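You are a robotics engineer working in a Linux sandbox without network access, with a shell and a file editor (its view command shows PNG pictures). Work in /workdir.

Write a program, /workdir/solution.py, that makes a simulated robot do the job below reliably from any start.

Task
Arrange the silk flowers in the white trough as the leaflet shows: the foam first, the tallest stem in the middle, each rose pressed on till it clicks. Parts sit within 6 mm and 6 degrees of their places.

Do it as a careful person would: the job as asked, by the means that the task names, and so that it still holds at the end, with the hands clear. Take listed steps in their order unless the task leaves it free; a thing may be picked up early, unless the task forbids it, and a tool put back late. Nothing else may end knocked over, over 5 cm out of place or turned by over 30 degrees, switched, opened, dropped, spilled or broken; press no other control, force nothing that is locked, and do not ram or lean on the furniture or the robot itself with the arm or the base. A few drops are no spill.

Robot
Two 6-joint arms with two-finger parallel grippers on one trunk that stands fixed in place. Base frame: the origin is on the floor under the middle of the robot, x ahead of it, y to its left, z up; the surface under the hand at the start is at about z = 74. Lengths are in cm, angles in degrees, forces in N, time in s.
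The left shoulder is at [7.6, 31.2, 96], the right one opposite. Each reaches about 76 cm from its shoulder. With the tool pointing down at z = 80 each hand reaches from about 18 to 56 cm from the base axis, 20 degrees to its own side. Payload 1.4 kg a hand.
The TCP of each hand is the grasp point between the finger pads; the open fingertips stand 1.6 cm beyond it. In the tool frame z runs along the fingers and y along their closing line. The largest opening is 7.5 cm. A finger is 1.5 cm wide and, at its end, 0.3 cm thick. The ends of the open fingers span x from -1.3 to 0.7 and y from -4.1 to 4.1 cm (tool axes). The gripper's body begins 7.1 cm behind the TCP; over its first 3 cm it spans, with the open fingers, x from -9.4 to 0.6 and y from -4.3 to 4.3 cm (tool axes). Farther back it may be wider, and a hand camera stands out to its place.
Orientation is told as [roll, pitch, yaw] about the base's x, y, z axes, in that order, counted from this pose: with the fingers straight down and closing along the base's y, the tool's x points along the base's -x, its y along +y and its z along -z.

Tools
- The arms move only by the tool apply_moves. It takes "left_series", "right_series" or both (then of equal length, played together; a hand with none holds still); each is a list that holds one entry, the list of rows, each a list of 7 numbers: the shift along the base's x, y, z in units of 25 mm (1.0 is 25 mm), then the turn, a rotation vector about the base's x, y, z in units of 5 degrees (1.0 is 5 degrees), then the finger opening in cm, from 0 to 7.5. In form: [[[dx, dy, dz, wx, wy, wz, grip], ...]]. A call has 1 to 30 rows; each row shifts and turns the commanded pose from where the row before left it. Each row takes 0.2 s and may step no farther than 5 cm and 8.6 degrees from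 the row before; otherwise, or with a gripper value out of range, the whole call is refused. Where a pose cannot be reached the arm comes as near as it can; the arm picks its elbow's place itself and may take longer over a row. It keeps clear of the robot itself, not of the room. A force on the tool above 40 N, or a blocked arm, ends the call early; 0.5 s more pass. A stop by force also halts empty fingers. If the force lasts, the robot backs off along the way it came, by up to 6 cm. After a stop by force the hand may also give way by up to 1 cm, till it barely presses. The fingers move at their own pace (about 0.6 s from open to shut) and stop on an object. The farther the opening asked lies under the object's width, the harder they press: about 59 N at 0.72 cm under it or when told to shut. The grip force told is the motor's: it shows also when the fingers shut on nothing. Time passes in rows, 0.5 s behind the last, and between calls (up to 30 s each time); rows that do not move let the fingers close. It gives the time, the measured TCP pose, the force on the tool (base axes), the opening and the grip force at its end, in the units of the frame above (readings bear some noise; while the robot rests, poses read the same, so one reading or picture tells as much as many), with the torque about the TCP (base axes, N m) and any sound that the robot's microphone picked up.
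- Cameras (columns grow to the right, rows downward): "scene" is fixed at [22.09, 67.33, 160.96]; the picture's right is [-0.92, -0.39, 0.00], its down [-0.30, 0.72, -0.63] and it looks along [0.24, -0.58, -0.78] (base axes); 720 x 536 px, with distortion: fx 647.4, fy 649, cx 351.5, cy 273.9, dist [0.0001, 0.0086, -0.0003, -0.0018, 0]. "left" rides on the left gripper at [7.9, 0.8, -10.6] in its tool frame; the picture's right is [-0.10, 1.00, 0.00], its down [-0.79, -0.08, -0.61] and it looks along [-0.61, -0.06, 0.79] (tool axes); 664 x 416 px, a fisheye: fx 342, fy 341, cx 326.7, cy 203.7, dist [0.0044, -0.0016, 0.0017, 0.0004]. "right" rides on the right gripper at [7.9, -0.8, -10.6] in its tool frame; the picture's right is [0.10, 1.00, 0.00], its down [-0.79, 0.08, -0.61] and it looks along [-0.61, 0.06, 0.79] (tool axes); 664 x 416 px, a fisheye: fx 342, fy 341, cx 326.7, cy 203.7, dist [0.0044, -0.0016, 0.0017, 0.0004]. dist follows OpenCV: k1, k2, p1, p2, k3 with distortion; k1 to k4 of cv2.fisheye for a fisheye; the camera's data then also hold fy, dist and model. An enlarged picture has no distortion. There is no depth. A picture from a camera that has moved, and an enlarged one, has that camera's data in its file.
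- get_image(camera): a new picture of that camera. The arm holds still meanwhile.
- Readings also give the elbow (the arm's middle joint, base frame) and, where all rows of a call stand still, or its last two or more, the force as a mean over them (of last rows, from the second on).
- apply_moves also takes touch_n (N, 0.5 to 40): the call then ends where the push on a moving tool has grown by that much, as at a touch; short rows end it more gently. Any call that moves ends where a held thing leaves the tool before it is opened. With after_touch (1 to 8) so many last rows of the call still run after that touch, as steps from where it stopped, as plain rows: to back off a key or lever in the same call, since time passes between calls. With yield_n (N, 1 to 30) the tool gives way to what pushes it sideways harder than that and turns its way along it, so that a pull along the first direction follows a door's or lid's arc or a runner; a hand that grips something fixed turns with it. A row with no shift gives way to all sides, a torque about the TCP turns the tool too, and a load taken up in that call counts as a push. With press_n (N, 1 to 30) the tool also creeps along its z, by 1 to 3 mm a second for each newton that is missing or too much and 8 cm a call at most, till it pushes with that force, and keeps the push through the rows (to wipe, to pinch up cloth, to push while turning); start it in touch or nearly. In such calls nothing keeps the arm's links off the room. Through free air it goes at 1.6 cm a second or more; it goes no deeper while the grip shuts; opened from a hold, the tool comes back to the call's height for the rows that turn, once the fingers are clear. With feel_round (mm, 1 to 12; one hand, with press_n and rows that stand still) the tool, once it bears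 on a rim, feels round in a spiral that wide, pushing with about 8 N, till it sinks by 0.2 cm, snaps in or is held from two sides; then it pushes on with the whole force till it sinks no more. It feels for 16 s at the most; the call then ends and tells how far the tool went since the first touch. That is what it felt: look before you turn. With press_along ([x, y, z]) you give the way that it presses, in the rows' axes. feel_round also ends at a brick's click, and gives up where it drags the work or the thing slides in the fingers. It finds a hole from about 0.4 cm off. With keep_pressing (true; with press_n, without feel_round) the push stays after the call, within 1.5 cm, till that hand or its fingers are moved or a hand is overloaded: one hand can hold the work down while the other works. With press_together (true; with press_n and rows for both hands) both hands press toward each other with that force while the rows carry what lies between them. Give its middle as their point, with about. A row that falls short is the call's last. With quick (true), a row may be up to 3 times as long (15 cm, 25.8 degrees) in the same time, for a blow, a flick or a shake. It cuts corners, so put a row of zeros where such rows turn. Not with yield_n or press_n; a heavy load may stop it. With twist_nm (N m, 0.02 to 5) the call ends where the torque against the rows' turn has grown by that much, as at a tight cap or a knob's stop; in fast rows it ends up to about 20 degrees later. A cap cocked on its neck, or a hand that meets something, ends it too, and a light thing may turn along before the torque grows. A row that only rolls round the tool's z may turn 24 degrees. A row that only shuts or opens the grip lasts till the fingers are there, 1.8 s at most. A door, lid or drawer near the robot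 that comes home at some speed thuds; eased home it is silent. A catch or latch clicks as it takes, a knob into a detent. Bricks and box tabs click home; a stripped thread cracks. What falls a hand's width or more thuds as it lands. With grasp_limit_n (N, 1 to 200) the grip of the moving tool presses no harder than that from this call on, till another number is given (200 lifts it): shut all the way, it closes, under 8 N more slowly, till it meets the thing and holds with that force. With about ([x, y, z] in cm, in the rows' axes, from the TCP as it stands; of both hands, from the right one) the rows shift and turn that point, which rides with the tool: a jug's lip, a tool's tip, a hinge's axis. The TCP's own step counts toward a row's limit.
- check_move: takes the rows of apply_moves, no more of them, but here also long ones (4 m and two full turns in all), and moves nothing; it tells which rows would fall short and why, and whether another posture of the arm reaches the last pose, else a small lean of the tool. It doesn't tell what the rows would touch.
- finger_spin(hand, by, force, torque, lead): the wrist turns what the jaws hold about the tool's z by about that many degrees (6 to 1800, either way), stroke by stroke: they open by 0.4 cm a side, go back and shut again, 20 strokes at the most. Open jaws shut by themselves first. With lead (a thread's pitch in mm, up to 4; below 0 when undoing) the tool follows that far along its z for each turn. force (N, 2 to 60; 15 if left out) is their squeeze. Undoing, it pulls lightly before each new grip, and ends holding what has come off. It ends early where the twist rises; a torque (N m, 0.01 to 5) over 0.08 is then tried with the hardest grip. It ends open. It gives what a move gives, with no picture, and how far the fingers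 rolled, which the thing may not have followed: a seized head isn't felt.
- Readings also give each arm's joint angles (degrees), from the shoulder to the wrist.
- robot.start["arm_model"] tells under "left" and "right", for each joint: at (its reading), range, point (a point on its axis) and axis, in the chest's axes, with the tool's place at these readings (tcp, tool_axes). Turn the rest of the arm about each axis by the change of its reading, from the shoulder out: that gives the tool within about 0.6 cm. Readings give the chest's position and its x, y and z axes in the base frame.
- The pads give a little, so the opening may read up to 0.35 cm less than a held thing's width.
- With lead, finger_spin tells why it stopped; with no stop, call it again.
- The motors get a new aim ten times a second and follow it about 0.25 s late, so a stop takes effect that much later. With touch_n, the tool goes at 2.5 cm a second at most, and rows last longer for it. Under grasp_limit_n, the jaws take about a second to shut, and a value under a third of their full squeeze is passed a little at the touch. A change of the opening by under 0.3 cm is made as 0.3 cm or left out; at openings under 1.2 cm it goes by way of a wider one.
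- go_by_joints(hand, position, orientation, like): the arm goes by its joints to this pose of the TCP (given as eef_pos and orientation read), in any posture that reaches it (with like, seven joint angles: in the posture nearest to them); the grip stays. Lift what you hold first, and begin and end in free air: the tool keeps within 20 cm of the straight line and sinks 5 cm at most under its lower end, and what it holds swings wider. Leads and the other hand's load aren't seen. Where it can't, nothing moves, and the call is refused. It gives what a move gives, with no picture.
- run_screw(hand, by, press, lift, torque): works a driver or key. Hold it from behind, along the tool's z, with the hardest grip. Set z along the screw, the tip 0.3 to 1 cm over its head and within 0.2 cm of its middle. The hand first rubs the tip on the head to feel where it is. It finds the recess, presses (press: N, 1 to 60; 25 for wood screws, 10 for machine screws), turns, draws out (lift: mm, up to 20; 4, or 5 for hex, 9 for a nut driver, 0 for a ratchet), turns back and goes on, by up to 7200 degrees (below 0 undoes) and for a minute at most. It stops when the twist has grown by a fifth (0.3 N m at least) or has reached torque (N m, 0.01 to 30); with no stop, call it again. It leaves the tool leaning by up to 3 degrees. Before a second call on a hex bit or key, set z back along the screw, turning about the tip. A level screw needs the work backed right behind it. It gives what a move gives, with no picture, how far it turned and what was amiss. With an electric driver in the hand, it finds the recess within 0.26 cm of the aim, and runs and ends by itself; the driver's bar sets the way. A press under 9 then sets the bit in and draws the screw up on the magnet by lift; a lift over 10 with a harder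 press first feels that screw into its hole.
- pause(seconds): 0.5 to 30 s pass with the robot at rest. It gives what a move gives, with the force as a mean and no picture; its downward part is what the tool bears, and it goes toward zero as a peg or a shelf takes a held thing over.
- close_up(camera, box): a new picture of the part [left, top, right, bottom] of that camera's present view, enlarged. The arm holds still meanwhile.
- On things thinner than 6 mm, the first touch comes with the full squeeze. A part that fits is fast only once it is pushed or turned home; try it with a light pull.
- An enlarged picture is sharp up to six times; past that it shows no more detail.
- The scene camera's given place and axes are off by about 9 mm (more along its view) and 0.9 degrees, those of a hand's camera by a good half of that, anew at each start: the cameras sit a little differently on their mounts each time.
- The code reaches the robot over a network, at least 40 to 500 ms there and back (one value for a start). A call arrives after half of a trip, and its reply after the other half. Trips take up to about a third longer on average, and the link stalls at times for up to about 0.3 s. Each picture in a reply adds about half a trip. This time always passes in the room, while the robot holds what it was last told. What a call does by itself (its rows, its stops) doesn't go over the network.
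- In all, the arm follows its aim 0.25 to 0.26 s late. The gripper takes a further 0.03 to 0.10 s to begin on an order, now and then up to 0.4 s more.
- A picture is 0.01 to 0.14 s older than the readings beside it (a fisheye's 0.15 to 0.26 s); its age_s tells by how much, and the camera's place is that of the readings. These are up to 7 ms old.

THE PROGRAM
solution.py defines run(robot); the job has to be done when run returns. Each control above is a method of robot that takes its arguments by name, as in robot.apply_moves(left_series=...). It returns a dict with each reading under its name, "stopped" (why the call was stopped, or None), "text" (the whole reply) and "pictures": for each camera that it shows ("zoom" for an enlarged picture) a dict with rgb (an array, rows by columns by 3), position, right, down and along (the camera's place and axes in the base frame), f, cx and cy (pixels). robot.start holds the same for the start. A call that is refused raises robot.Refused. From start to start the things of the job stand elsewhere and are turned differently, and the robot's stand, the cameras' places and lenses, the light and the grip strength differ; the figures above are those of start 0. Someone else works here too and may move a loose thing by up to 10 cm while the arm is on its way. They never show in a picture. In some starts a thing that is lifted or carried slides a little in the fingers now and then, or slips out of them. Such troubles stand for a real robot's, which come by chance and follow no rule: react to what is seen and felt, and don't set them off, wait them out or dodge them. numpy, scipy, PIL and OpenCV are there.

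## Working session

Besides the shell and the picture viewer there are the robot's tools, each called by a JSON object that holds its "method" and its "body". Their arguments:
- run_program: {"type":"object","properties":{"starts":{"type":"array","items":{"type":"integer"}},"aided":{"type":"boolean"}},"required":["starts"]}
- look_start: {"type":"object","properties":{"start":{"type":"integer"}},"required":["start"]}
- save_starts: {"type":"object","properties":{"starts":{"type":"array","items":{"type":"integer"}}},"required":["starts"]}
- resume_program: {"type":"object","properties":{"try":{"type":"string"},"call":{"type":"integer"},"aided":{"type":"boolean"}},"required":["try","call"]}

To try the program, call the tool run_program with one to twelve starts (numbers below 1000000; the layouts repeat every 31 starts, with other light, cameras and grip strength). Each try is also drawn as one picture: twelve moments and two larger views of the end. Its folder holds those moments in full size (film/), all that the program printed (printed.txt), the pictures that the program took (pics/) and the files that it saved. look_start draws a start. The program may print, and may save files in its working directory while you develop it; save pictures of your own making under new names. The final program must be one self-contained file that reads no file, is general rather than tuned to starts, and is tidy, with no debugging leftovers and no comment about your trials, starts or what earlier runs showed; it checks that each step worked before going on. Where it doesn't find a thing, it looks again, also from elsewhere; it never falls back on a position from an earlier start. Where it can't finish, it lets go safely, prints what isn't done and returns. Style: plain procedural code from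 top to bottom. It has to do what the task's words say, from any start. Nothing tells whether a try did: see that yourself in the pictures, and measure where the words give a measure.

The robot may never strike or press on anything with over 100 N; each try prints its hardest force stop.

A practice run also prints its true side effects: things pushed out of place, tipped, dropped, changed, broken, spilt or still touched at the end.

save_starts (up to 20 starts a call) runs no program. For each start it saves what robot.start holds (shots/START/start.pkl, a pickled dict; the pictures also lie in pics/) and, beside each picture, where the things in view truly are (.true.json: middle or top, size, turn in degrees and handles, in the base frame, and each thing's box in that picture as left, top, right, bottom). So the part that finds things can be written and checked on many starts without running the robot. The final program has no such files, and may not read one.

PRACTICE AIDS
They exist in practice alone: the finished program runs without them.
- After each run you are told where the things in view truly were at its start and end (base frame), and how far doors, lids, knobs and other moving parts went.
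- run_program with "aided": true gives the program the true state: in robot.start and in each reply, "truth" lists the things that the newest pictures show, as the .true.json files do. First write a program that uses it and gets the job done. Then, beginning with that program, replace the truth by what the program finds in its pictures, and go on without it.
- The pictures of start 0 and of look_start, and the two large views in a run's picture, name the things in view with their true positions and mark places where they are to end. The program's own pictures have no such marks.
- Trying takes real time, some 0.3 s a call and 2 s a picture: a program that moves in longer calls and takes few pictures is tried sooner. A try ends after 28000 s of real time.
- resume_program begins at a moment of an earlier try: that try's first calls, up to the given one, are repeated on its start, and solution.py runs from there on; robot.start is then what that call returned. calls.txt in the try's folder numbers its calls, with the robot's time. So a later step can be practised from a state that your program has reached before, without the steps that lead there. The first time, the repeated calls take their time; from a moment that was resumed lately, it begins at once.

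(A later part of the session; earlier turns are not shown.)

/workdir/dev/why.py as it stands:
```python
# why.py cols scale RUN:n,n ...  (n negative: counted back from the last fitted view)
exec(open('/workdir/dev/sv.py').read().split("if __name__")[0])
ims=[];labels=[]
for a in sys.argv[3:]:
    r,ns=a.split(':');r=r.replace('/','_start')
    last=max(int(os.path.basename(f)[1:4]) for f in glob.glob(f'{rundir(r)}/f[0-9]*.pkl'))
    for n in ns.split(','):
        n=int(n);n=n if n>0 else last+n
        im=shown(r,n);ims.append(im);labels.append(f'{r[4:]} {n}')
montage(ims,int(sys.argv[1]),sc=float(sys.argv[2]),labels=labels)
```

View /workdir/tmp/a.png

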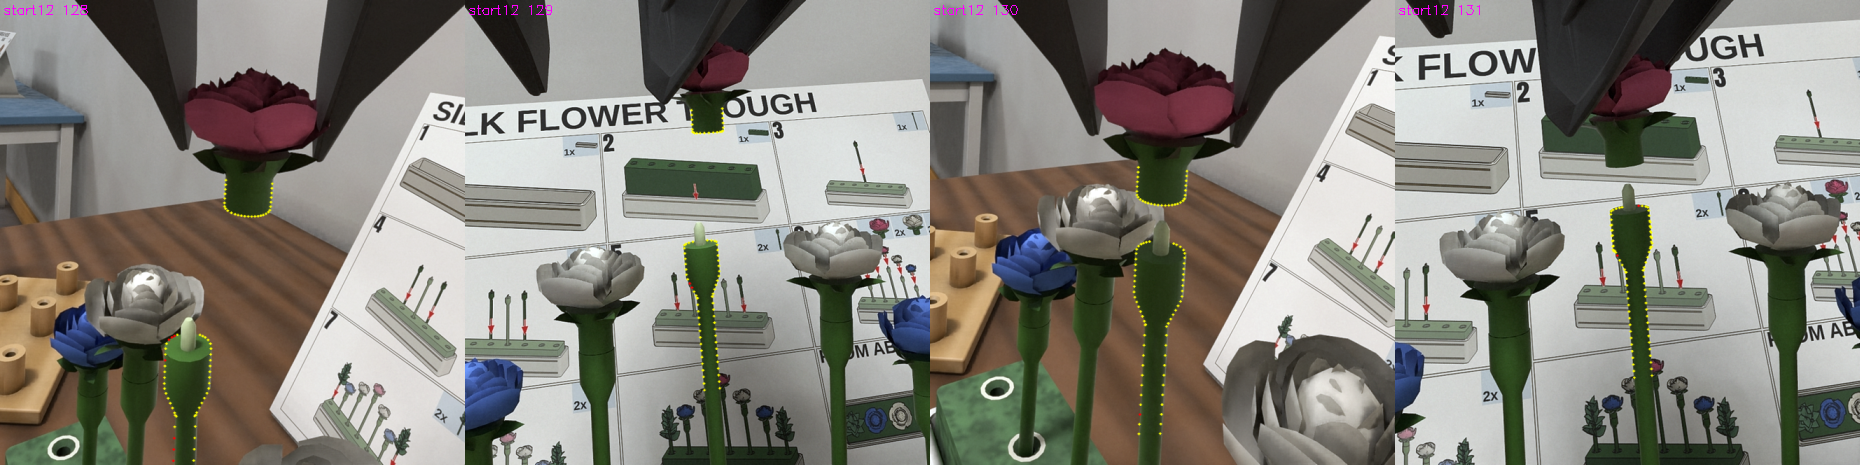

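```bash
cd /workdir; grep -B8 -A8 "stem off \[2.24" runs/039_start15/log.txt | grep "fit\|look\|stem off" | cut -c1-130; cat dev/refit.py; n=$(grep -B1 "stem off \[2.24" runs/039_start15/log.txt | head -1 | sed 's/.*fit \[\([0-9]*\),.*/\1/'); python3 dev/why.py 4 0.7 039/15:$n,$((n+1)),$((n+2)),$((n+3))
```

```text
   look right [25. 12. 38.] cost 5.0 0
   fit [162] 45 foam q 0.99 [49.15  5.16 74.56] moved [-0.7  -0.55 -0.11] [-0.3  0.1  0.6] 0.1s
   look right [60. 12. 34.] cost 4.0 0
   fit [163] 45 foam q 0.99 [49.23  4.86 75.03] moved [-0.39 -0.46  0.36] [ 0.4 -0.3  0.8] 0.1s
   fit [162, 163] 2 stem q 0.85 [51.83 18.7  84.13] moved [ 2.11 -0.87 -0.39] [-3.   0.5  0. ] 0.6s
stem off [2.24 1.02 2.84] [ 2.16  3.19 -0.  ]
   look right [52. 12. 34.] cost 5.0 0
   fit [164] 45 foam q 0.99 [49.27  4.98 74.63] moved [-0.51 -0.42 -0.04] [-0.6  0.5  0.1] 0.1s
   look right [25. 12. 34.] cost 4.0 0
   fit [165] 45 foam q 0.99 [49.85  4.42 74.8 ] moved [0.06 0.16 0.13] [ 0.3 -0.  -0.1] 0.1s
   fit [164, 165] 2 stem q 0.67 [47.46 16.58 82.75] moved [-2.11  1.16  0.84] [1.8 4.3 0. ] 0.6s
stem off [-2.12 -1.11  1.46] [ 2.38 -3.82  0.  ]
# refit.py cols scale RUN/START:name ...   refits with the present code and draws
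exec(open('/workdir/dev/sv.py').read().split("if __name__")[0])
ims=[];labels=[]
for a in sys.argv[3:]:
    r,names=a.split(':');r=r.replace('/','_start')
    for name in names.split(','):
        f=getf(r,name);sh=SPRIG if len(f.shape)==2 else f.shape
        k=dict(f.k);k.pop('tries',None) if k.get('tries',1) else None
        pose,q=best_fit(f.views,sh,f.guess,np.array(f.slack,float),*f.a,**k)
        print(a,name,'%.2f %.2f'%(f.q,q),(inverse(f.guess)@pose)[:3,3],turn_of(inverse(f.guess)@pose))
        for v in f.views:
            ims.append(overlay(v,[placed(pose,sh)])[::-1,::-1].copy());labels.append(f'{r[1:3]}/{r[9:]} {name} {q:.2f}')
montage(ims,int(sys.argv[1]),sc=float(sys.argv[2]),labels=labels)
```

View /workdir/tmp/a.png

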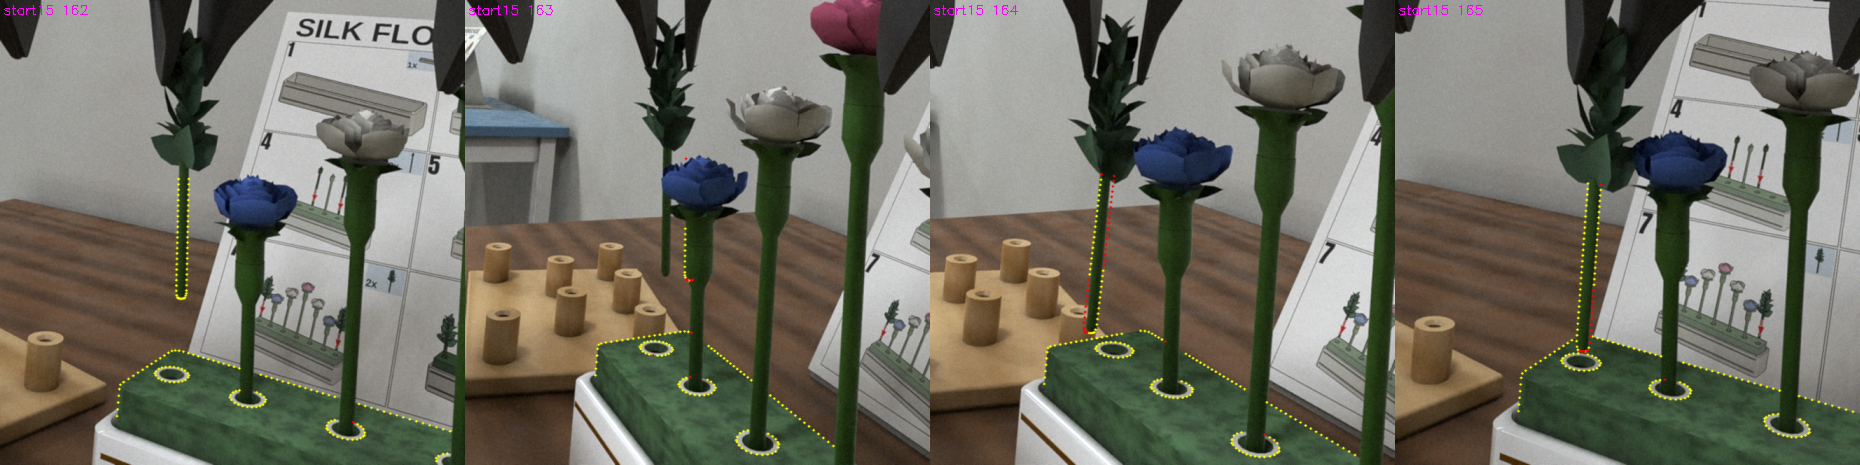

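```bash
cd /workdir; wc -l src/*.py; cat src/a_head.py src/b_shapes.py
```

```text
   72 src/a_head.py
  105 src/b_shapes.py
  283 src/c_vision.py
  149 src/d_motion.py
  135 src/e_world.py
  186 src/f_look.py
  388 src/g_steps.py
  118 src/h_run.py
 1436 total
"""Arrange the silk flowers in the trough as the leaflet shows. Lengths are in cm."""
import heapq
from types import SimpleNamespace

import cv2
import numpy as np
from scipy.optimize import linear_sum_assignment
from scipy.spatial import ConvexHull
from scipy.spatial.transform import Rotation

UP = np.array([0.0, 0.0, 1.0])
TABLE = 74.0
RANDOM = np.random.default_rng(0)


# ---------------------------------------------------------------- poses (4 x 4 matrices)

def unit(v):
    return v / (np.linalg.norm(v, axis=-1, keepdims=True) + 1e-12)


def frame(position=(0, 0, 0), rotation=np.eye(3)):
    pose = np.eye(4)
    pose[:3, :3], pose[:3, 3] = rotation, position
    return pose


def turn(degrees):
    """The rotation matrix of a rotation vector."""
    return Rotation.from_rotvec(np.asarray(degrees, float), degrees=True).as_matrix()


def turn_of(rotation):
    return Rotation.from_matrix(rotation[:3, :3]).as_rotvec(degrees=True)


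def turn_about(point, degrees):
    rotation = turn(degrees)
    return frame(point - rotation @ point, rotation)


def turn_between(a, b):
    """The shortest rotation vector that takes direction a to direction b."""
    axis = np.cross(a, b)
    return unit(axis) * np.degrees(np.arctan2(np.linalg.norm(axis), a @ b))


def inverse(pose):
    return frame(-pose[:3, 3] @ pose[:3, :3], pose[:3, :3].T)


def apply(pose, points):
    return np.asarray(points, float) @ pose[:3, :3].T + pose[:3, 3]


def on_table(x, y, yaw):
    return frame((x, y, TABLE), turn((0, 0, yaw)))


def heading(v):
    return np.degrees(np.arctan2(v[1], v[0]))


def towards(azimuth):
    return np.array([np.cos(np.radians(azimuth)), np.sin(np.radians(azimuth)), 0.0])


def tool_pose(position, azimuth, tilt):
    """The tool with its fingers swung up by tilt from straight down, towards azimuth."""
    return frame(position, turn((0, 0, azimuth)) @ turn((0, -tilt, 0)) @ np.diag([-1.0, 1.0, -1.0]))


# ---------------------------------------------------------------- shapes (lists of convex pieces)

def piece(points, colour=None):
    """A convex piece. One with a colour is sought in pictures; any other only hides things and is in the way."""
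    points = np.asarray(points, float)
    hull = ConvexHull(points)
    edges = np.array([(*np.delete(corners, k), face, other)
                      for face, (corners, others) in enumerate(zip(hull.simplices, hull.neighbors))
                      for k, other in enumerate(others) if face < other])
    return SimpleNamespace(points=points, planes=hull.equations, edges=edges, colour=colour, sought=bool(colour))


def placed(pose, shape, plain=False):
    """The shape moved to a pose; a plain one is not sought."""
    moved = []
    for p in shape:
        normals = p.planes[:, :3] @ pose[:3, :3].T
        planes = np.c_[normals, p.planes[:, 3] - normals @ pose[:3, 3]]
        moved.append(SimpleNamespace(points=apply(pose, p.points), planes=planes, edges=p.edges,
                                     colour=p.colour, sought=p.sought and not plain))
    return moved


def corners(shape, pose):
    return apply(pose, np.vstack([p.points for p in shape]))


def lathe(profile, colour=None, at=(0, 0), sides=20):
    """A round piece from (radius, height) pairs."""
    angles = np.arange(sides) * 2 * np.pi / sides
    return piece([(at[0] + r * np.cos(a), at[1] + r * np.sin(a), z) for r, z in profile for a in angles], colour)


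def slab(length, width, low, high, corner, colour=None, bevel=0.0):
    """An upright box with rounded corners and bevelled rims."""
    arc = np.radians([0, 30, 60, 90])
    levels = [(bevel, low), (0, low + bevel), (0, high - bevel), (bevel, high)]
    return piece([(sx * (length / 2 - corner + (corner - inset) * np.cos(a)),
                   sy * (width / 2 - corner + (corner - inset) * np.sin(a)), z)
                  for inset, z in levels for sx in (-1, 1) for sy in (-1, 1) for a in arc], colour)


def box(xs, ys, zs, colour=None):
    return piece([(x, y, z) for x in xs for y in ys for z in zs], colour)


def stem_shape(length):
    """A stem from its foot up: shaft, knob and pin."""
    return [lathe([(0.2, 0), (0.29, 0.2), (0.29, length - 2.8)], "stem"),
            lathe([(0.29, length - 2.9), (0.63, length - 2.1), (0.63, length - 0.9)], "green"),
            lathe([(0.25, length - 0.9), (0.25, length)], sides=6)]


def rose_shape(colour):
    """A rose from its foot up: socket, sepals and bloom."""
    return [lathe([(0.58, 0), (0.625, 0.05), (0.625, 1.2)], "green"),
            lathe([(0.7, 0.95), (1.7, 1.2), (1.7, 1.8)], sides=10),
            lathe([(1.0, 1.7), (1.9, 2.9), (1.8, 3.3), (0.6, 4.0)], colour, sides=10)]


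def gripper_shape(opening):
    """The hand in its tool frame, a little larger than it is."""
    shape = [box((-9.4, 0.9), (-5, 5), (-10, -6.5)), box((-8, -0.5), (-3.5, 3.5), (-26, -10)),
             box((-1, 9.3), (-2.2, 2.2), (-13, -9.3))]
    root = [(0.7, -1, 0.9), (-3, -1, 0.7)]
    for side in (-1, 1):
        for corners in (root + [(0.7, 1.75, 0.35), (-0.6, 1.75, 0.35)],
                        root + [(0.7, -7, 3.6), (-9.4, -7, 3.6), (-9.4, -5.3, 2)]):
            shape.append(piece([(x, side * (opening / 2 + y), z) for x, z, thick in corners for y in (-0.05, thick)]))
    return shape


def fingertips_shape(opening):
    """The exact ends of the fingers in the tool frame; a plain block hides their cut."""
    corners = [(0.6, 1.6, 0.27), (-0.47, 1.6, 0.27), (0.6, -0.9, 0.72), (-2.67, -0.9, 0.45)]
    shape = []
    for side in (-1, 1):
        shape.append(piece([(x, side * (opening / 2 + y), z) for x, z, thick in corners for y in (0, thick)], "dark"))
        shape.append(box((-6, 0.9), (side * (opening / 2 - 1), side * (opening / 2 + 2)), (-4, -0.7)))
    return shape


SOCKET = rose_shape(None)

FOAM_WIDTH, FOAM_HEIGHT, DEPTH = 5.4, 6.62, 3.55
HOLES = (-13.2, -9.2, -4.6, 0.0, 4.6, 9.2, 13.2)
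FOAM = [slab(29.2, FOAM_WIDTH, 0, FOAM_HEIGHT, 0.4, "foam")] + [
    lathe([(0.825, FOAM_HEIGHT), (0.825, FOAM_HEIGHT + 0.02)], "white", (x, 0), 12) for x in HOLES]

RIM, FLOOR = 5.7, 0.67
TROUGH = [slab(30.8, 7.0, 0, RIM, 0.8, "white", 0.29)] + [
    box((-14.6, 14.6), (side * 3.5, side * 3.52), (z - 0.11, z + 0.11), "stripe") for side in (-1, 1) for z in (1.27, 4.48)]

SPRIG_LENGTH = 12.9
LEAVES = lathe([(0.6, 6.4), (2.0, 7.0), (1.7, 9.5), (0.9, SPRIG_LENGTH)], "foam", sides=8)
SPRIG = [lathe([(0.2, 0), (0.265, 0.2), (0.265, 7.0)], "stem")] + placed(np.eye(4), [LEAVES], plain=True)

SEAT = 1.3
TUBES = ((7.5, 4.5), (0, 4.5), (-7.5, 4.5), (3.75, -0.5), (-3.75, -0.5), (7.5, -5.5), (-7.5, -5.5))
STEM_STAND = [slab(20, 15.6, 0, 1.2, 0.2, "wood", 0.13)] + [lathe([(1.05, 1.2), (1.05, 4.15)], "wood", at) for at in TUBES]

CUPS = ((-3.5, -3.5), (3.5, -3.5), (-7, 4), (0, 4), (7, 4))
ROSE_STAND = [slab(20, 14, 0, 1.2, 0.2, "wood", 0.13)] + [lathe([(1.28, 1.2), (1.28, 2.1)], "wood", at) for at in CUPS]
```

```bash
cd /workdir; cat src/c_vision.py
```

```text
# ---------------------------------------------------------------- pictures

def project(view, points):
    """Pixel places of points; points behind the camera land far outside the picture."""
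    x, y, z = np.moveaxis((points - view.pose[:3, 3]) @ view.pose[:3, :3], -1, 0)
    k = view.dist
    if view.model == "fisheye":
        r = np.hypot(x, y) + 1e-9
        t = np.arctan2(r, z)
        t2 = t * t
        scale = t * (1 + t2 * (k[0] + t2 * (k[1] + t2 * (k[2] + t2 * k[3])))) / r
    else:
        scale = 1 / np.maximum(z, 1e-3)
        if k is not None:
            r2 = np.minimum((x * x + y * y) * scale * scale, 1.0)
            scale = scale * (1 + r2 * (k[0] + r2 * k[1]))
    return np.stack([view.cx + view.f * x * scale, view.cy + view.fy * y * scale], -1)


def in_picture(view, pixels, margin=1):
    height, width = view.rgb.shape[:2]
    return np.all((pixels >= margin) & (pixels <= (width - 1 - margin, height - 1 - margin)), -1)


def sample(image, pixels):
    return cv2.remap(image, pixels.astype(np.float32), None, cv2.INTER_LINEAR, borderMode=cv2.BORDER_REPLICATE)


def likeness(rgb, colour):
    """How well white-balanced pixels match a named colour, from 0 to 1."""
    def above(value, limit, softness):
        return np.clip(0.5 + (value - limit) / (2 * softness), 0, 1)

    logs = np.log(rgb + 4)
    red, yellow, light = logs[..., 0] - logs[..., 1], logs[..., 1] - logs[..., 2], logs[..., 1]
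    green = above(-red, 0.13, 0.08)
    if colour == "green":
        return green * above(yellow, 0.05, 0.1)
    if colour == "foam":
        return green * above(yellow, 0.05, 0.1) * above(-yellow, -0.62, 0.1)
    if colour == "stem":
        return green * above(yellow, 0.56, 0.12)
    if colour == "white":
        return above(-np.abs(red - 0.04), -0.15, 0.07) * above(-np.abs(yellow - 0.03), -0.24, 0.07) * above(light, 3.8, 0.3)
    if colour == "wood":
        return above(red, 0.04, 0.06) * above(yellow - red + 0.07 * (light - 4.4), 0.075, 0.075) * above(yellow, 0.2, 0.08)
    if colour == "stripe":
        return above(cv2.morphologyEx(light, cv2.MORPH_BLACKHAT, np.ones((1, 13))), 0.14, 0.08)
    if colour == "blue":
        return above(-yellow, 0.25, 0.12)
    if colour == "pink":
        return above(red - yellow, 0.5, 0.2)
    return above(-light, -4.1, 0.6)


def first_hit(shape, eye, points):
    """On the line from eye through each point: how far (cm) beyond the point a piece is first met, and its index."""
    distance, sights = np.linalg.norm(points - eye, axis=1), unit(points - eye)
    depth, which = np.full(len(points), np.inf), np.full(len(points), -1)
    for k, p in enumerate(shape):
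        middle = p.points.mean(0)
        spread = np.sum((p.points - middle) ** 2, 1).max()
        near = np.flatnonzero(np.sum((middle - eye) ** 2) - (sights @ (middle - eye)) ** 2 < spread)
        if len(near):
            gap, rate = -(p.planes[:, :3] @ eye + p.planes[:, 3]), sights[near] @ p.planes[:, :3].T
            t = gap / np.where(np.abs(rate) < 1e-12, 1e-12, rate)
            enter = np.where(rate < 0, t, 0).max(1)
            hit = (enter > 0) & (enter < np.minimum(np.where(rate >= 0, t, np.inf).min(1), depth[near]))
            depth[near[hit]], which[near[hit]] = enter[hit], k
    return depth - distance, which


def blocked(shape, eye, points, slack=0.15):
    """Which points lie behind a piece of the shape, seen from eye."""
    return first_hit(shape, eye, points)[0] < -slack


def outline(shape, eye, pitch):
    """Points about pitch radians apart on the sought pieces' outlines as seen from eye, each with
    its outward direction, its piece's index and its share of a full step."""
    rows = []
    for index, p in enumerate(shape):
        if not p.sought:
            continue
        front = p.planes[:, :3] @ eye + p.planes[:, 3] > 0
        edges = p.edges[front[p.edges[:, 2]] != front[p.edges[:, 3]]]
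        a, b = p.points[edges[:, 0]], p.points[edges[:, 1]]
        normal = np.cross(unit(a - eye), unit(b - eye))
        steps = np.linalg.norm(normal, axis=1) / pitch
        outward = unit(normal) * np.sign(normal @ (eye - p.points.mean(0)))[:, None]
        counts = np.ceil(steps).astype(int)
        edge = np.repeat(np.arange(len(edges)), counts)
        along = (np.arange(len(edge)) - (np.cumsum(counts) - counts)[edge] + 0.5) / counts[edge]
        rows.append(np.c_[a[edge] + (b - a)[edge] * along[:, None], outward[edge],
                          np.full(len(edge), index), steps[edge] / counts[edge]])
    rows = np.vstack(rows)
    return rows[:, :3], rows[:, 3:6], rows[:, 6].astype(int), rows[:, 7]


def open_outline(view, shape):
    """The points of a placed shape's outline that nothing hides and that stand out from what is behind
    them, each with its outward direction, colour, share of a full step and the size of a pixel there."""
    eye = view.pose[:3, 3]
    points, outward, index, share = outline(shape, eye, 7 / view.f)
    pixel = np.linalg.norm(points - eye, axis=1) / view.f
    scene = shape + view.cover
    colours = np.array([p.colour or "none" for p in scene] + ["none"])
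    kinds, sought = np.where(colours == "stem", "green", colours), np.array([p.sought for p in scene] + [True])
    depth, behind = first_hit(scene, eye, points + outward * pixel[:, None] * 2)
    keep = (kinds[behind] != kinds[index]) & (depth > np.where(sought[behind], -0.6, 0.3))
    keep &= (kinds[index] != "stripe") | (view.model != "fisheye")
    keep[keep] = ~blocked(scene, eye, points[keep] + outward[keep] * 0.001)
    keep[keep] = ~blocked([p for p in view.cover if p.colour == "stem"], eye, points[keep] - outward[keep] * 0.15, -0.3)
    colours = np.where((kinds[index] == "green") & (kinds[behind] == "foam"), "stem", colours[index])
    return [a[keep] for a in (points, outward, colours, share, pixel)]


def find_edges(view, shape, span):
    """Looks up to span pixels to both sides of a placed shape's outline for the edge of its colour."""
    eye = view.pose[:3, 3]
    rim = open_outline(view, shape)
    points, outward, colours, share, pixel = (a[in_picture(view, project(view, rim[0]), 4)] for a in rim)
    shift, clear = np.zeros(len(points)), np.zeros(len(points))
    if len(points):
        width = int(np.clip(span // 3, 3, 6))
        offsets = np.arange(-span - width, span + width + 1.0)
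        across = points[:, None] + outward[:, None] * (pixel[:, None] * offsets)[..., None]
        along = np.cross(outward, unit(points - eye))[:, None] * pixel[:, None, None]
        rgb = np.mean([sample(view.rgb, project(view, across + k * along)) for k in (-1.5, 0, 1.5)], 0)
        match = np.zeros(rgb.shape[:2])
        for colour in set(colours):
            match[colours == colour] = likeness(rgb[colours == colour], colour)
        sums = np.cumsum(match, 1) / width
        step = 2 * sums[:, width:-width] - sums[:, :-2 * width] - sums[:, 2 * width:]
        best = np.argmax(step * (1 - 0.4 * (offsets[width:-width] / span) ** 2), 1)
        row = np.arange(len(points))
        clear = np.clip((step[row, best] - 0.25) / 0.3, 0, 1)
        near = np.clip(best[:, None] + width + np.arange(-2, 4), 0, len(offsets) - 1)
        ramp = rgb[row[:, None], near]
        change = np.maximum(np.einsum("nkc,nc->nk", np.diff(ramp, axis=1), ramp[:, -1] - ramp[:, 0]), 0) ** 2 + 1e-9
        shift = offsets[best + width] + 0.5 + change @ np.arange(-2, 3) / change.sum(1)
    return SimpleNamespace(points=points, outward=outward, share=share, pixel=pixel, shift=shift, clear=clear)


def quality_of(edges):
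    """The share of an outline that lies on edges: the mean of that overall and of that in the worst direction."""
    found = edges.share * edges.clear * (np.abs(edges.shift) < 3)
    spread = [(edges.outward.T * weights) @ edges.outward + 1.5 * np.eye(3) for weights in (edges.share, found)]
    overall = found.sum() / max(edges.share.sum(), 10)
    return (overall + min(overall, np.linalg.eigvals(np.linalg.solve(*spread)).real.min())) / 2


def fit(views, shape, pose, slack, spans=(24, 16, 10, 6, 5, 5), pivot=(0, 0, 0)):
    """Moves a shape until its outline lies on the edges in the views. slack tells how far the pose may
    be off along (cm) and about (degrees) its own axes. Gives the pose and its quality in the
    worst view."""
    stiffness = np.diag(1 / np.r_[slack[:3], np.radians(slack[3:])] ** 2)
    total = np.zeros(6)
    for span in spans:
        found = [find_edges(view, placed(pose, shape), span) for view in views]
        centre, axes = apply(pose, pivot), pose[:3, :3]
        rows = np.vstack([np.c_[e.outward @ axes, np.cross(e.points - centre, e.outward) @ axes] / e.pixel[:, None]
                          for e in found])
        shift = np.concatenate([e.shift for e in found])
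        trust = np.concatenate([e.share * e.clear for e in found])
        move = np.zeros(6)
        for scale in span * np.array([1, 0.6, 0.4, 0.3, 0.3, 0.3]):
            weight = trust / (1 + ((shift - rows @ move) / scale) ** 2) ** 2 / (2 * scale) ** 2
            move = np.linalg.solve(rows.T * weight @ rows + stiffness, rows.T * weight @ shift - stiffness @ total)
        total += move
        pose = frame(axes @ move[:3]) @ turn_about(centre, axes @ np.degrees(move[3:])) @ pose
    return pose, min(map(quality_of, found))


def sweep(views, shape, pose, slack, count):
    """Poses, shifted by about slack along their own axes, at which the outline of a shape lies best on
    edges of its colours; each of them well apart from the others in the views."""
    draws = RANDOM.normal(size=(12000, 3)) * 1.3
    shifts = draws * slack[:3] @ pose[:3, :3].T
    scores, moves = -0.01 * np.sum(draws ** 2, 1), []
    for view in views:
        points, outward, colours, share, pixel = open_outline(view, placed(pose, shape))
        near = in_picture(view, project(view, points), -100)
        if not near.any():
            return []
        middle = points[near].mean(0)
        moves.append(project(view, middle + shifts) - project(view, middle))
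        weights = share / np.sqrt((outward @ outward.T) ** 8 @ share + 3)
        for colour in set(colours[near]) - {"stripe"}:
            match = cv2.GaussianBlur(likeness(view.rgb, colour), (0, 0), 2.5)
            mine = near & (colours == colour)
            for side in (-1, 1):
                pixels = project(view, points[mine] + side * 4 * pixel[mine, None] * outward[mine]) + moves[-1][:, None]
                scores -= side * sample(match, pixels) @ weights[mine] / weights[near].sum()
    moves, poses = np.hstack(moves), []
    for _ in range(count):
        best = scores.argmax()
        poses.append(frame(shifts[best]) @ pose)
        scores[np.linalg.norm(moves - moves[best], axis=1) < 12] = -np.inf
    return poses


def best_fit(views, shape, pose, slack, enough=0.85, pivot=(0, 0, 0), tries=5):
    """Like fit, but while the quality is not enough it tries again from farther out and from the best
    shifted poses. Of two fits that are about as good it takes the one nearer to the given pose."""
    def merit(result):
        return result[1] - 0.015 * np.sum(((apply(inverse(pose) @ result[0], pivot) - pivot) / slack[:3]) ** 2)

    best = fit(views, shape, pose, slack, pivot=pivot)
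    if merit(best) < enough:
        best = max(best, fit(views, shape, pose, slack, (60, 40, 24, 16, 10, 6, 5, 5), pivot), key=merit)
    if merit(best) < enough and tries:
        centre = frame(apply(pose, pivot) - apply(best[0], pivot)) @ best[0] if best[1] > 0.3 else pose
        for start in sweep(views, shape, centre, slack, tries):
            best = max(best, fit(views, shape, start, slack, (16, 10, 6, 5, 5), pivot), key=merit)
            if merit(best) >= enough:
                break
    return best


def probes(shape, eye):
    """Points of a shape that should show a colour (weight above 0) or should not (below 0)."""
    distance = np.linalg.norm(eye)
    rim, outward, index, share = outline(shape, eye, 1.5 / distance)
    middles = np.array([p.points.mean(0) for p in shape])[index]
    colours = np.array([shape[i].colour for i in index])
    chosen = RANDOM.random(len(rim)) < share + 0.1
    rim, outward, index, middles, colours = (a[chosen] for a in (rim, outward, index, middles, colours))
    inner = rim - outward * np.minimum(np.sum((rim - middles) * outward, 1), RANDOM.uniform(0.4, 2, len(rim)))[:, None]
    outer = rim + outward * RANDOM.uniform(0.5, 2, (len(rim), 1))
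    groups = []
    for colour in sorted(set(colours) - {"stripe"}):
        mine = colours == colour
        others = [p for p in shape if p.colour != colour or not p.sought]
        inside = inner[mine][~blocked(others, eye, rim[mine] - 0.3 * outward[mine], 0.5)]
        outside = outer[mine][first_hit([p for p in shape if p.colour == colour], eye, outer[mine])[1] < 0]
        groups.append((colour, np.r_[inside, outside], np.r_[np.ones(len(inside)), -np.ones(len(outside))]))
    return groups


def search(view, shape, guess, reach, swing, lean=3.0):
    """The pose at which an upright shape best matches the colours in the view, within reach (cm) and
    swing (degrees) of the guess; lean is how far (degrees) the camera may be askew."""
    eye = view.pose[:3, 3]
    distance = np.linalg.norm(guess[:3, 3] - eye)
    maps = {p.colour: likeness(view.rgb, p.colour) for p in shape if p.sought}

    def score(poses, groups, blur):
        total = 0
        for colour, points, weights in groups:
            if len(points):
                pixels = project(view, points @ poses[:, :3, :3].transpose(0, 2, 1) + poses[:, None, :3, 3])
                total = total + np.where(in_picture(view, pixels), sample(blur[colour], pixels), 0.5 + 0.25 * weights) @ weights
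        return total / sum((weights > 0).sum() for _, _, weights in groups)

    def blurred(cm):
        return {colour: cv2.GaussianBlur(m, (0, 0), cm * view.f / distance) for colour, m in maps.items()}

    coarse, fine = blurred(0.7), blurred(0.25)
    grid = np.arange(-reach, reach + 0.1, 1.5)
    shifts = np.array([frame((x, y, 0)) for x in grid for y in grid])
    starts = []
    for yaw in np.arange(-swing, swing + 0.1, 7.5):
        pose = guess @ frame(rotation=turn((0, 0, yaw)))
        values = score(shifts @ pose, probes(shape, apply(inverse(pose), eye)), coarse)
        starts.append((values.max(), shifts[values.argmax()] @ pose))
    results = []
    for _, pose in sorted(starts, key=lambda s: -s[0])[:3]:
        groups = probes(shape, apply(inverse(pose), eye))
        mean, spread = np.zeros(6), np.diag([0.8, 0.8, 0.4 * lean, lean, lean, 4.0]) ** 2
        for k in range(10):
            tries = RANDOM.multivariate_normal(mean, spread, 300)
            poses = np.tile(pose, (len(tries), 1, 1))
            poses[:, :3, :3] = turn(tries[:, 3:]) @ pose[:3, :3]
            poses[:, :3, 3] += tries[:, :3] * (1, 1, 0) + tries[:, 2:3] * unit(eye - pose[:3, 3])
            values = score(poses, groups, coarse if k < 3 else fine) - 0.004 * np.sum(tries[:, 3:5] ** 2, 1) / lean ** 2
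            elite = tries[np.argsort(-values)[:30]]
            mean, spread = elite.mean(0), 0.8 * np.cov(elite.T) + 0.3 * spread
        results.append((values.max(), poses[values.argmax()]))
    value, pose = max(results, key=lambda r: r[0])
    return pose, value
```

```bash
cd /workdir; cat src/d_motion.py src/e_world.py
```

```text
# ---------------------------------------------------------------- the arms

class Trouble(Exception):
    """A step did not work."""


def read_pose(reading, name):
    rotation = Rotation.from_euler("xyz", reading[name + "_orientation"], degrees=True).as_matrix()
    return frame(reading[name + "_eef_pos"], rotation @ np.diag([-1.0, 1.0, -1.0]))


def camera_pose(picture):
    axes = np.array([picture["right"], picture["down"], picture["along"]]).T
    return frame(picture["position"], Rotation.from_matrix(axes).as_matrix())


def make_hand(robot, name, things):
    """A hand's state. offset and askew take its read pose to its true one; mount is its camera in
    the tool frame; whim is how many degrees it varies its lookouts, so that a new try differs from the last."""
    picture = robot.start["pictures"][name]
    read = read_pose(robot.start, name)
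    grey = np.median(picture["rgb"][-20:-4, 230:430].reshape(-1, 3), 0)
    mount = inverse(read) @ camera_pose(picture)
    return SimpleNamespace(robot=robot, name=name, side=1 if name == "left" else -1, reply=robot.start, read=read,
                           base=np.array(robot.start["arm_model"][name]["point"][0]) * (1, 1, 0),
                           grip=7.5, width=robot.start[name + "_width"], offset=np.zeros(3), askew=np.eye(3),
                           told_mount=mount, mount=mount, white=np.float32(grey / grey[1]), lens=picture,
                           errors=[], things=things, other=None, whim=0.0)


def tool(hand):
    return frame(hand.read[:3, 3] + hand.offset, hand.read[:3, :3] @ hand.askew)


def correct(hand, pose):
    """Takes note of where the tool truly is."""
    hand.offset, hand.askew = pose[:3, 3] - hand.read[:3, 3], hand.read[:3, :3].T @ pose[:3, :3]
    hand.errors.append((pose, hand.offset, hand.askew))


def recall(hand, goal):
    """Takes on the errors that the arm last showed in the posture nearest to a pose."""
    def unlike(k):
        pose = hand.errors[k][0]
        return np.linalg.norm(pose[:3, 3] - goal[:3, 3]) + np.linalg.norm(turn_of(goal @ inverse(pose))) / 3 - 0.1 * k

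    if hand.errors:
        _, hand.offset, hand.askew = hand.errors[min(range(len(hand.errors)), key=unlike)]


def outward(hand, point):
    """The azimuth from the arm's base to a point."""
    return heading(point - hand.base)


def reach_margin(hand, pose):
    """About how many degrees the nearest joint keeps from its end of travel at a tool pose."""
    wrist = apply(pose, (-4.4, 0, -16.6))
    plane = turn((0, 0, outward(hand, wrist)))
    axes, (radial, _, height) = plane.T @ pose[:3, :3], (wrist - hand.base) @ plane
    yaw, pitch = np.arcsin(np.clip(axes[1, 2], -1, 1)), np.arctan2(-axes[2, 2], axes[0, 2])
    roll = np.arctan2(-axes[1, 0], axes[1, 1])
    ahead, above = radial - 2 - 7.4 * np.cos(pitch), height - 96 + 7.4 * np.sin(pitch)
    span, upper, fore = np.hypot(ahead, above), 26.4, 25.2
    if span >= upper + fore:
        return 10 * (upper + fore - span) - 25
    bend = np.degrees(np.arccos((span ** 2 - upper ** 2 - fore ** 2) / (2 * upper * fore)))
    shoulder = np.degrees(np.arctan2(ahead, above) - np.arccos((span ** 2 + upper ** 2 - fore ** 2) / (2 * span * upper)))
    elbow = bend + 13.8
    wrist_pitch = np.degrees(pitch) + 90 - shoulder - elbow
    return min(bend - 25, 172 - elbow, shoulder + 85, 86 - abs(wrist_pitch), 80 - np.degrees(abs(yaw)),
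               115 - np.degrees(abs(roll)))


def note(hand, reply):
    for h in (hand, hand.other):
        h.reply, h.read, h.width = reply, read_pose(reply, h.name), reply[h.name + "_width"]


def series(hand, rows):
    """Rows of shift (cm) and turn (degrees) in the robot's units."""
    return {hand.name + "_series": [[[*map(float, row / (2.5, 2.5, 2.5, 5, 5, 5)), float(hand.grip)] for row in rows]]}


def objection(hand, *poses):
    """Why the arm cannot go by way of the poses (its limits, the other arm); None if it can."""
    rows = [between(a, b) for a, b in zip((tool(hand), *poses), poses)]
    text = hand.robot.check_move(**series(hand, rows))["text"]
    return text if "fall short" in text else None


def play(hand, rows, **options):
    """Plays rows of shift and turn. Tells why the arm stopped early, if it did."""
    for k in range(0, len(rows), 30):
        note(hand, hand.robot.apply_moves(**series(hand, rows[k:k + 30]), **options))
        if hand.reply["stopped"]:
            return hand.reply["stopped"]
    return None


def between(start, end):
    """The shift and turn from one pose to another."""
    return np.r_[end[:3, 3] - start[:3, 3], turn_of(end @ inverse(start))]


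def rows_of(step, pace):
    """Rows that make a shift and turn, pace cm at a time."""
    count = int(max(np.linalg.norm(step[:3]) / pace, np.linalg.norm(step[3:]) / min(2.5 * pace, 8)) + 1)
    return [step / count] * count


def move(hand, *poses, pace=3.0):
    """Moves through free air by way of the poses."""
    rows, start = [], tool(hand)
    for pose in poses:
        rows += rows_of(between(start, pose), pace)
        start = pose
    stopped = play(hand, rows + [np.zeros(6)])
    if stopped:
        raise Trouble(f"the {hand.name} hand was stopped on its way ({stopped})")


def settle(hand, pose, within=0.08, pivot=(0, 0, 0)):
    """Works off what the soft joints fall short of a pose, as measured at a point of the tool frame."""
    for _ in range(6):
        now = tool(hand)
        if np.linalg.norm(apply(pose, pivot) - apply(now, pivot)) < within and np.linalg.norm(turn_of(pose @ inverse(now))) < 0.8:
            break
        move(hand, pose, pace=1.0)


def open_to(hand, opening):
    hand.grip = opening
    play(hand, [np.zeros(6)] * 3)


def shut(hand, force):
    hand.grip = 0
    for _ in range(5):
        before = hand.width
        play(hand, [np.zeros(6)] * 4, grasp_limit_n=force)
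        if abs(hand.width - before) < 0.05:
            break


def raised(pose, cm):
    return frame(UP * cm) @ pose


# ---------------------------------------------------------------- the things and the room between them

def cloud_of(shape, pitch):
    """Points about pitch cm apart on the edges of a shape."""
    ends = np.vstack([p.points[p.edges[:, :2]] for p in shape])
    cloud = np.vstack([np.linspace(a, b, int(np.linalg.norm(b - a) / pitch) + 2) for a, b in ends])
    return cloud[np.unique(np.round(cloud * 1.5 / pitch), axis=0, return_index=True)[1]]


def make_thing(name, shape, local, on=None, grip=0.0, width=0.0):
    """A thing at the pose local on another thing, in a hand, or (on is None) in the base frame.
    grip is the height at which it is held, width what the fingers then read."""
    return SimpleNamespace(name=name, shape=shape, cloud=cloud_of(shape, 0.6), local=local, on=on, doubt=None,
                           grip=grip, width=width)


def where(thing):
    if thing is None:
        return np.eye(4)
    return tool(thing) if hasattr(thing, "robot") else where(thing.on) @ thing.local


def attach(thing, on, pose):
    thing.on, thing.local = on, inverse(where(on)) @ pose


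def rides_on(thing, carrier):
    return thing is carrier or (getattr(thing, "on", None) is not None and rides_on(thing.on, carrier))


def held(thing):
    return hasattr(thing.on, "robot")


def whole(thing, things):
    """A thing's shape with all that rides on it, which only hides parts of it."""
    shape = list(thing.shape)
    for part in things:
        if part.on is thing:
            shape += placed(part.local, whole(part, things), plain=True)
    return shape


def arm_shape(hand):
    """The hand with its wrist and forearm, where they are."""
    wrist, elbow = apply(tool(hand), (-4.4, 0, -16.6)), np.array(hand.reply[hand.name + "_elbow"])
    ball = 5.0 * unit(np.array([(x, y, z) for x in (-1, 0, 1) for y in (-1, 0, 1) for z in (-1, 0, 1) if x or y or z]))
    return placed(tool(hand), gripper_shape(hand.width)) + [piece(np.r_[wrist + ball, elbow + ball])]


def obstacles(hand, *ignored):
    """Points on everything that a hand has to keep clear of."""
    clouds = [apply(where(t), t.cloud) for t in hand.things
              if not any(rides_on(t, carrier) for carrier in (hand, *ignored))]
    return np.vstack(clouds + [cloud_of(arm_shape(hand.other), 1.5)])


def clearance(shape, pose, points):
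    """How far a shape at a pose keeps from the points and the table, at least."""
    points = apply(inverse(pose), points)
    least = min(5.0, corners(shape, pose)[:, 2].min() - TABLE)
    for p in shape:
        near = points[np.all((points > p.points.min(0) - least) & (points < p.points.max(0) + least), 1)]
        if len(near):
            least = min(least, (near @ p.planes[:, :3].T + p.planes[:, 3]).max(1).min())
    return least


def loaded(hand):
    """The hand's shape with what it holds."""
    return gripper_shape(hand.width) + [p for t in hand.things if t.on is hand for p in placed(t.local, t.shape)]


def path(start, end):
    poses = [start]
    for row in rows_of(between(start, end), 2.0):
        poses.append(frame(poses[-1][:3, 3] + row[:3], turn(row[3:]) @ poses[-1][:3, :3]))
    return poses


def clear_of(hand, pose, height, back, unwind):
    """A pose taken up to a height, back towards the arm's base, and by a share round to the arm's own direction."""
    azimuth = outward(hand, pose[:3, 3])
    swing = (azimuth - heading(pose[:3, 1]) + 90 + 180) % 360 - 180
    shift = UP * max(0, height - pose[2, 3]) - back * towards(azimuth)
    return frame(pose[:3, 3] + shift, turn(UP * swing * unwind) @ pose[:3, :3])


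def route_to(hand, goal):
    """Two poses by way of which the hand gets to a goal, over or round whatever stands in between; or None."""
    start, body, points = tool(hand), loaded(hand), obstacles(hand)
    wanted = min(3.0, clearance(body, start, points) - 0.2, clearance(body, goal, points) - 0.2)
    supple = min(8, reach_margin(hand, start) - 1, reach_margin(hand, goal) - 1)
    ways = [(rise, back, unwind) for rise in (0, 3, 6, 10, 15, 20, 26) for back in (0, 7) for unwind in (0, 0.6)]

    def routes():
        tight = []
        for rise, back, unwind in sorted(ways, key=lambda way: way[0] + 0.6 * way[1] + 12 * way[2]):
            a, b = (clear_of(hand, p, min(start[2, 3], goal[2, 3]) + rise, back, unwind) for p in (start, goal))
            across = path(a, b)
            merit = min(reach_margin(hand, p) - supple for p in across) / 5
            if merit > -2:
                merit = min(merit, min(clearance(body, p, points) for p in across) - 2.5,
                            min(clearance(body, p, points) for p in path(start, a) + path(b, goal)) - wanted)
            if merit >= 0:
                yield a, b
            elif merit > -2:
                tight.append((merit, a, b))
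        print('   tight routes', sorted(float(round(t[0], 1)) for t in tight)[::-1][:4])  #dbg
        yield from (route[1:] for route in sorted(tight, key=lambda route: -route[0]))

    for route in routes():
        why = objection(hand, *route, goal)
        if why is None:
            return route
        if "no clear posture" in why:
            break
    return None


def travel(hand, goal, route=None):
    """Moves to a pose in free air."""
    route = route or route_to(hand, goal)
    if route is None:
        raise Trouble(f"the {hand.name} hand finds no free way")
    first = route[0] @ inverse(tool(hand))
    recall(hand, goal)
    move(hand, first @ tool(hand), route[1], goal)
    short = np.linalg.norm(tool(hand)[:3, 3] - goal[:3, 3])
    if short > 4:
        raise Trouble(f"the {hand.name} hand does not get to where it should")
    if short > 1.2:
        move(hand, goal)
```

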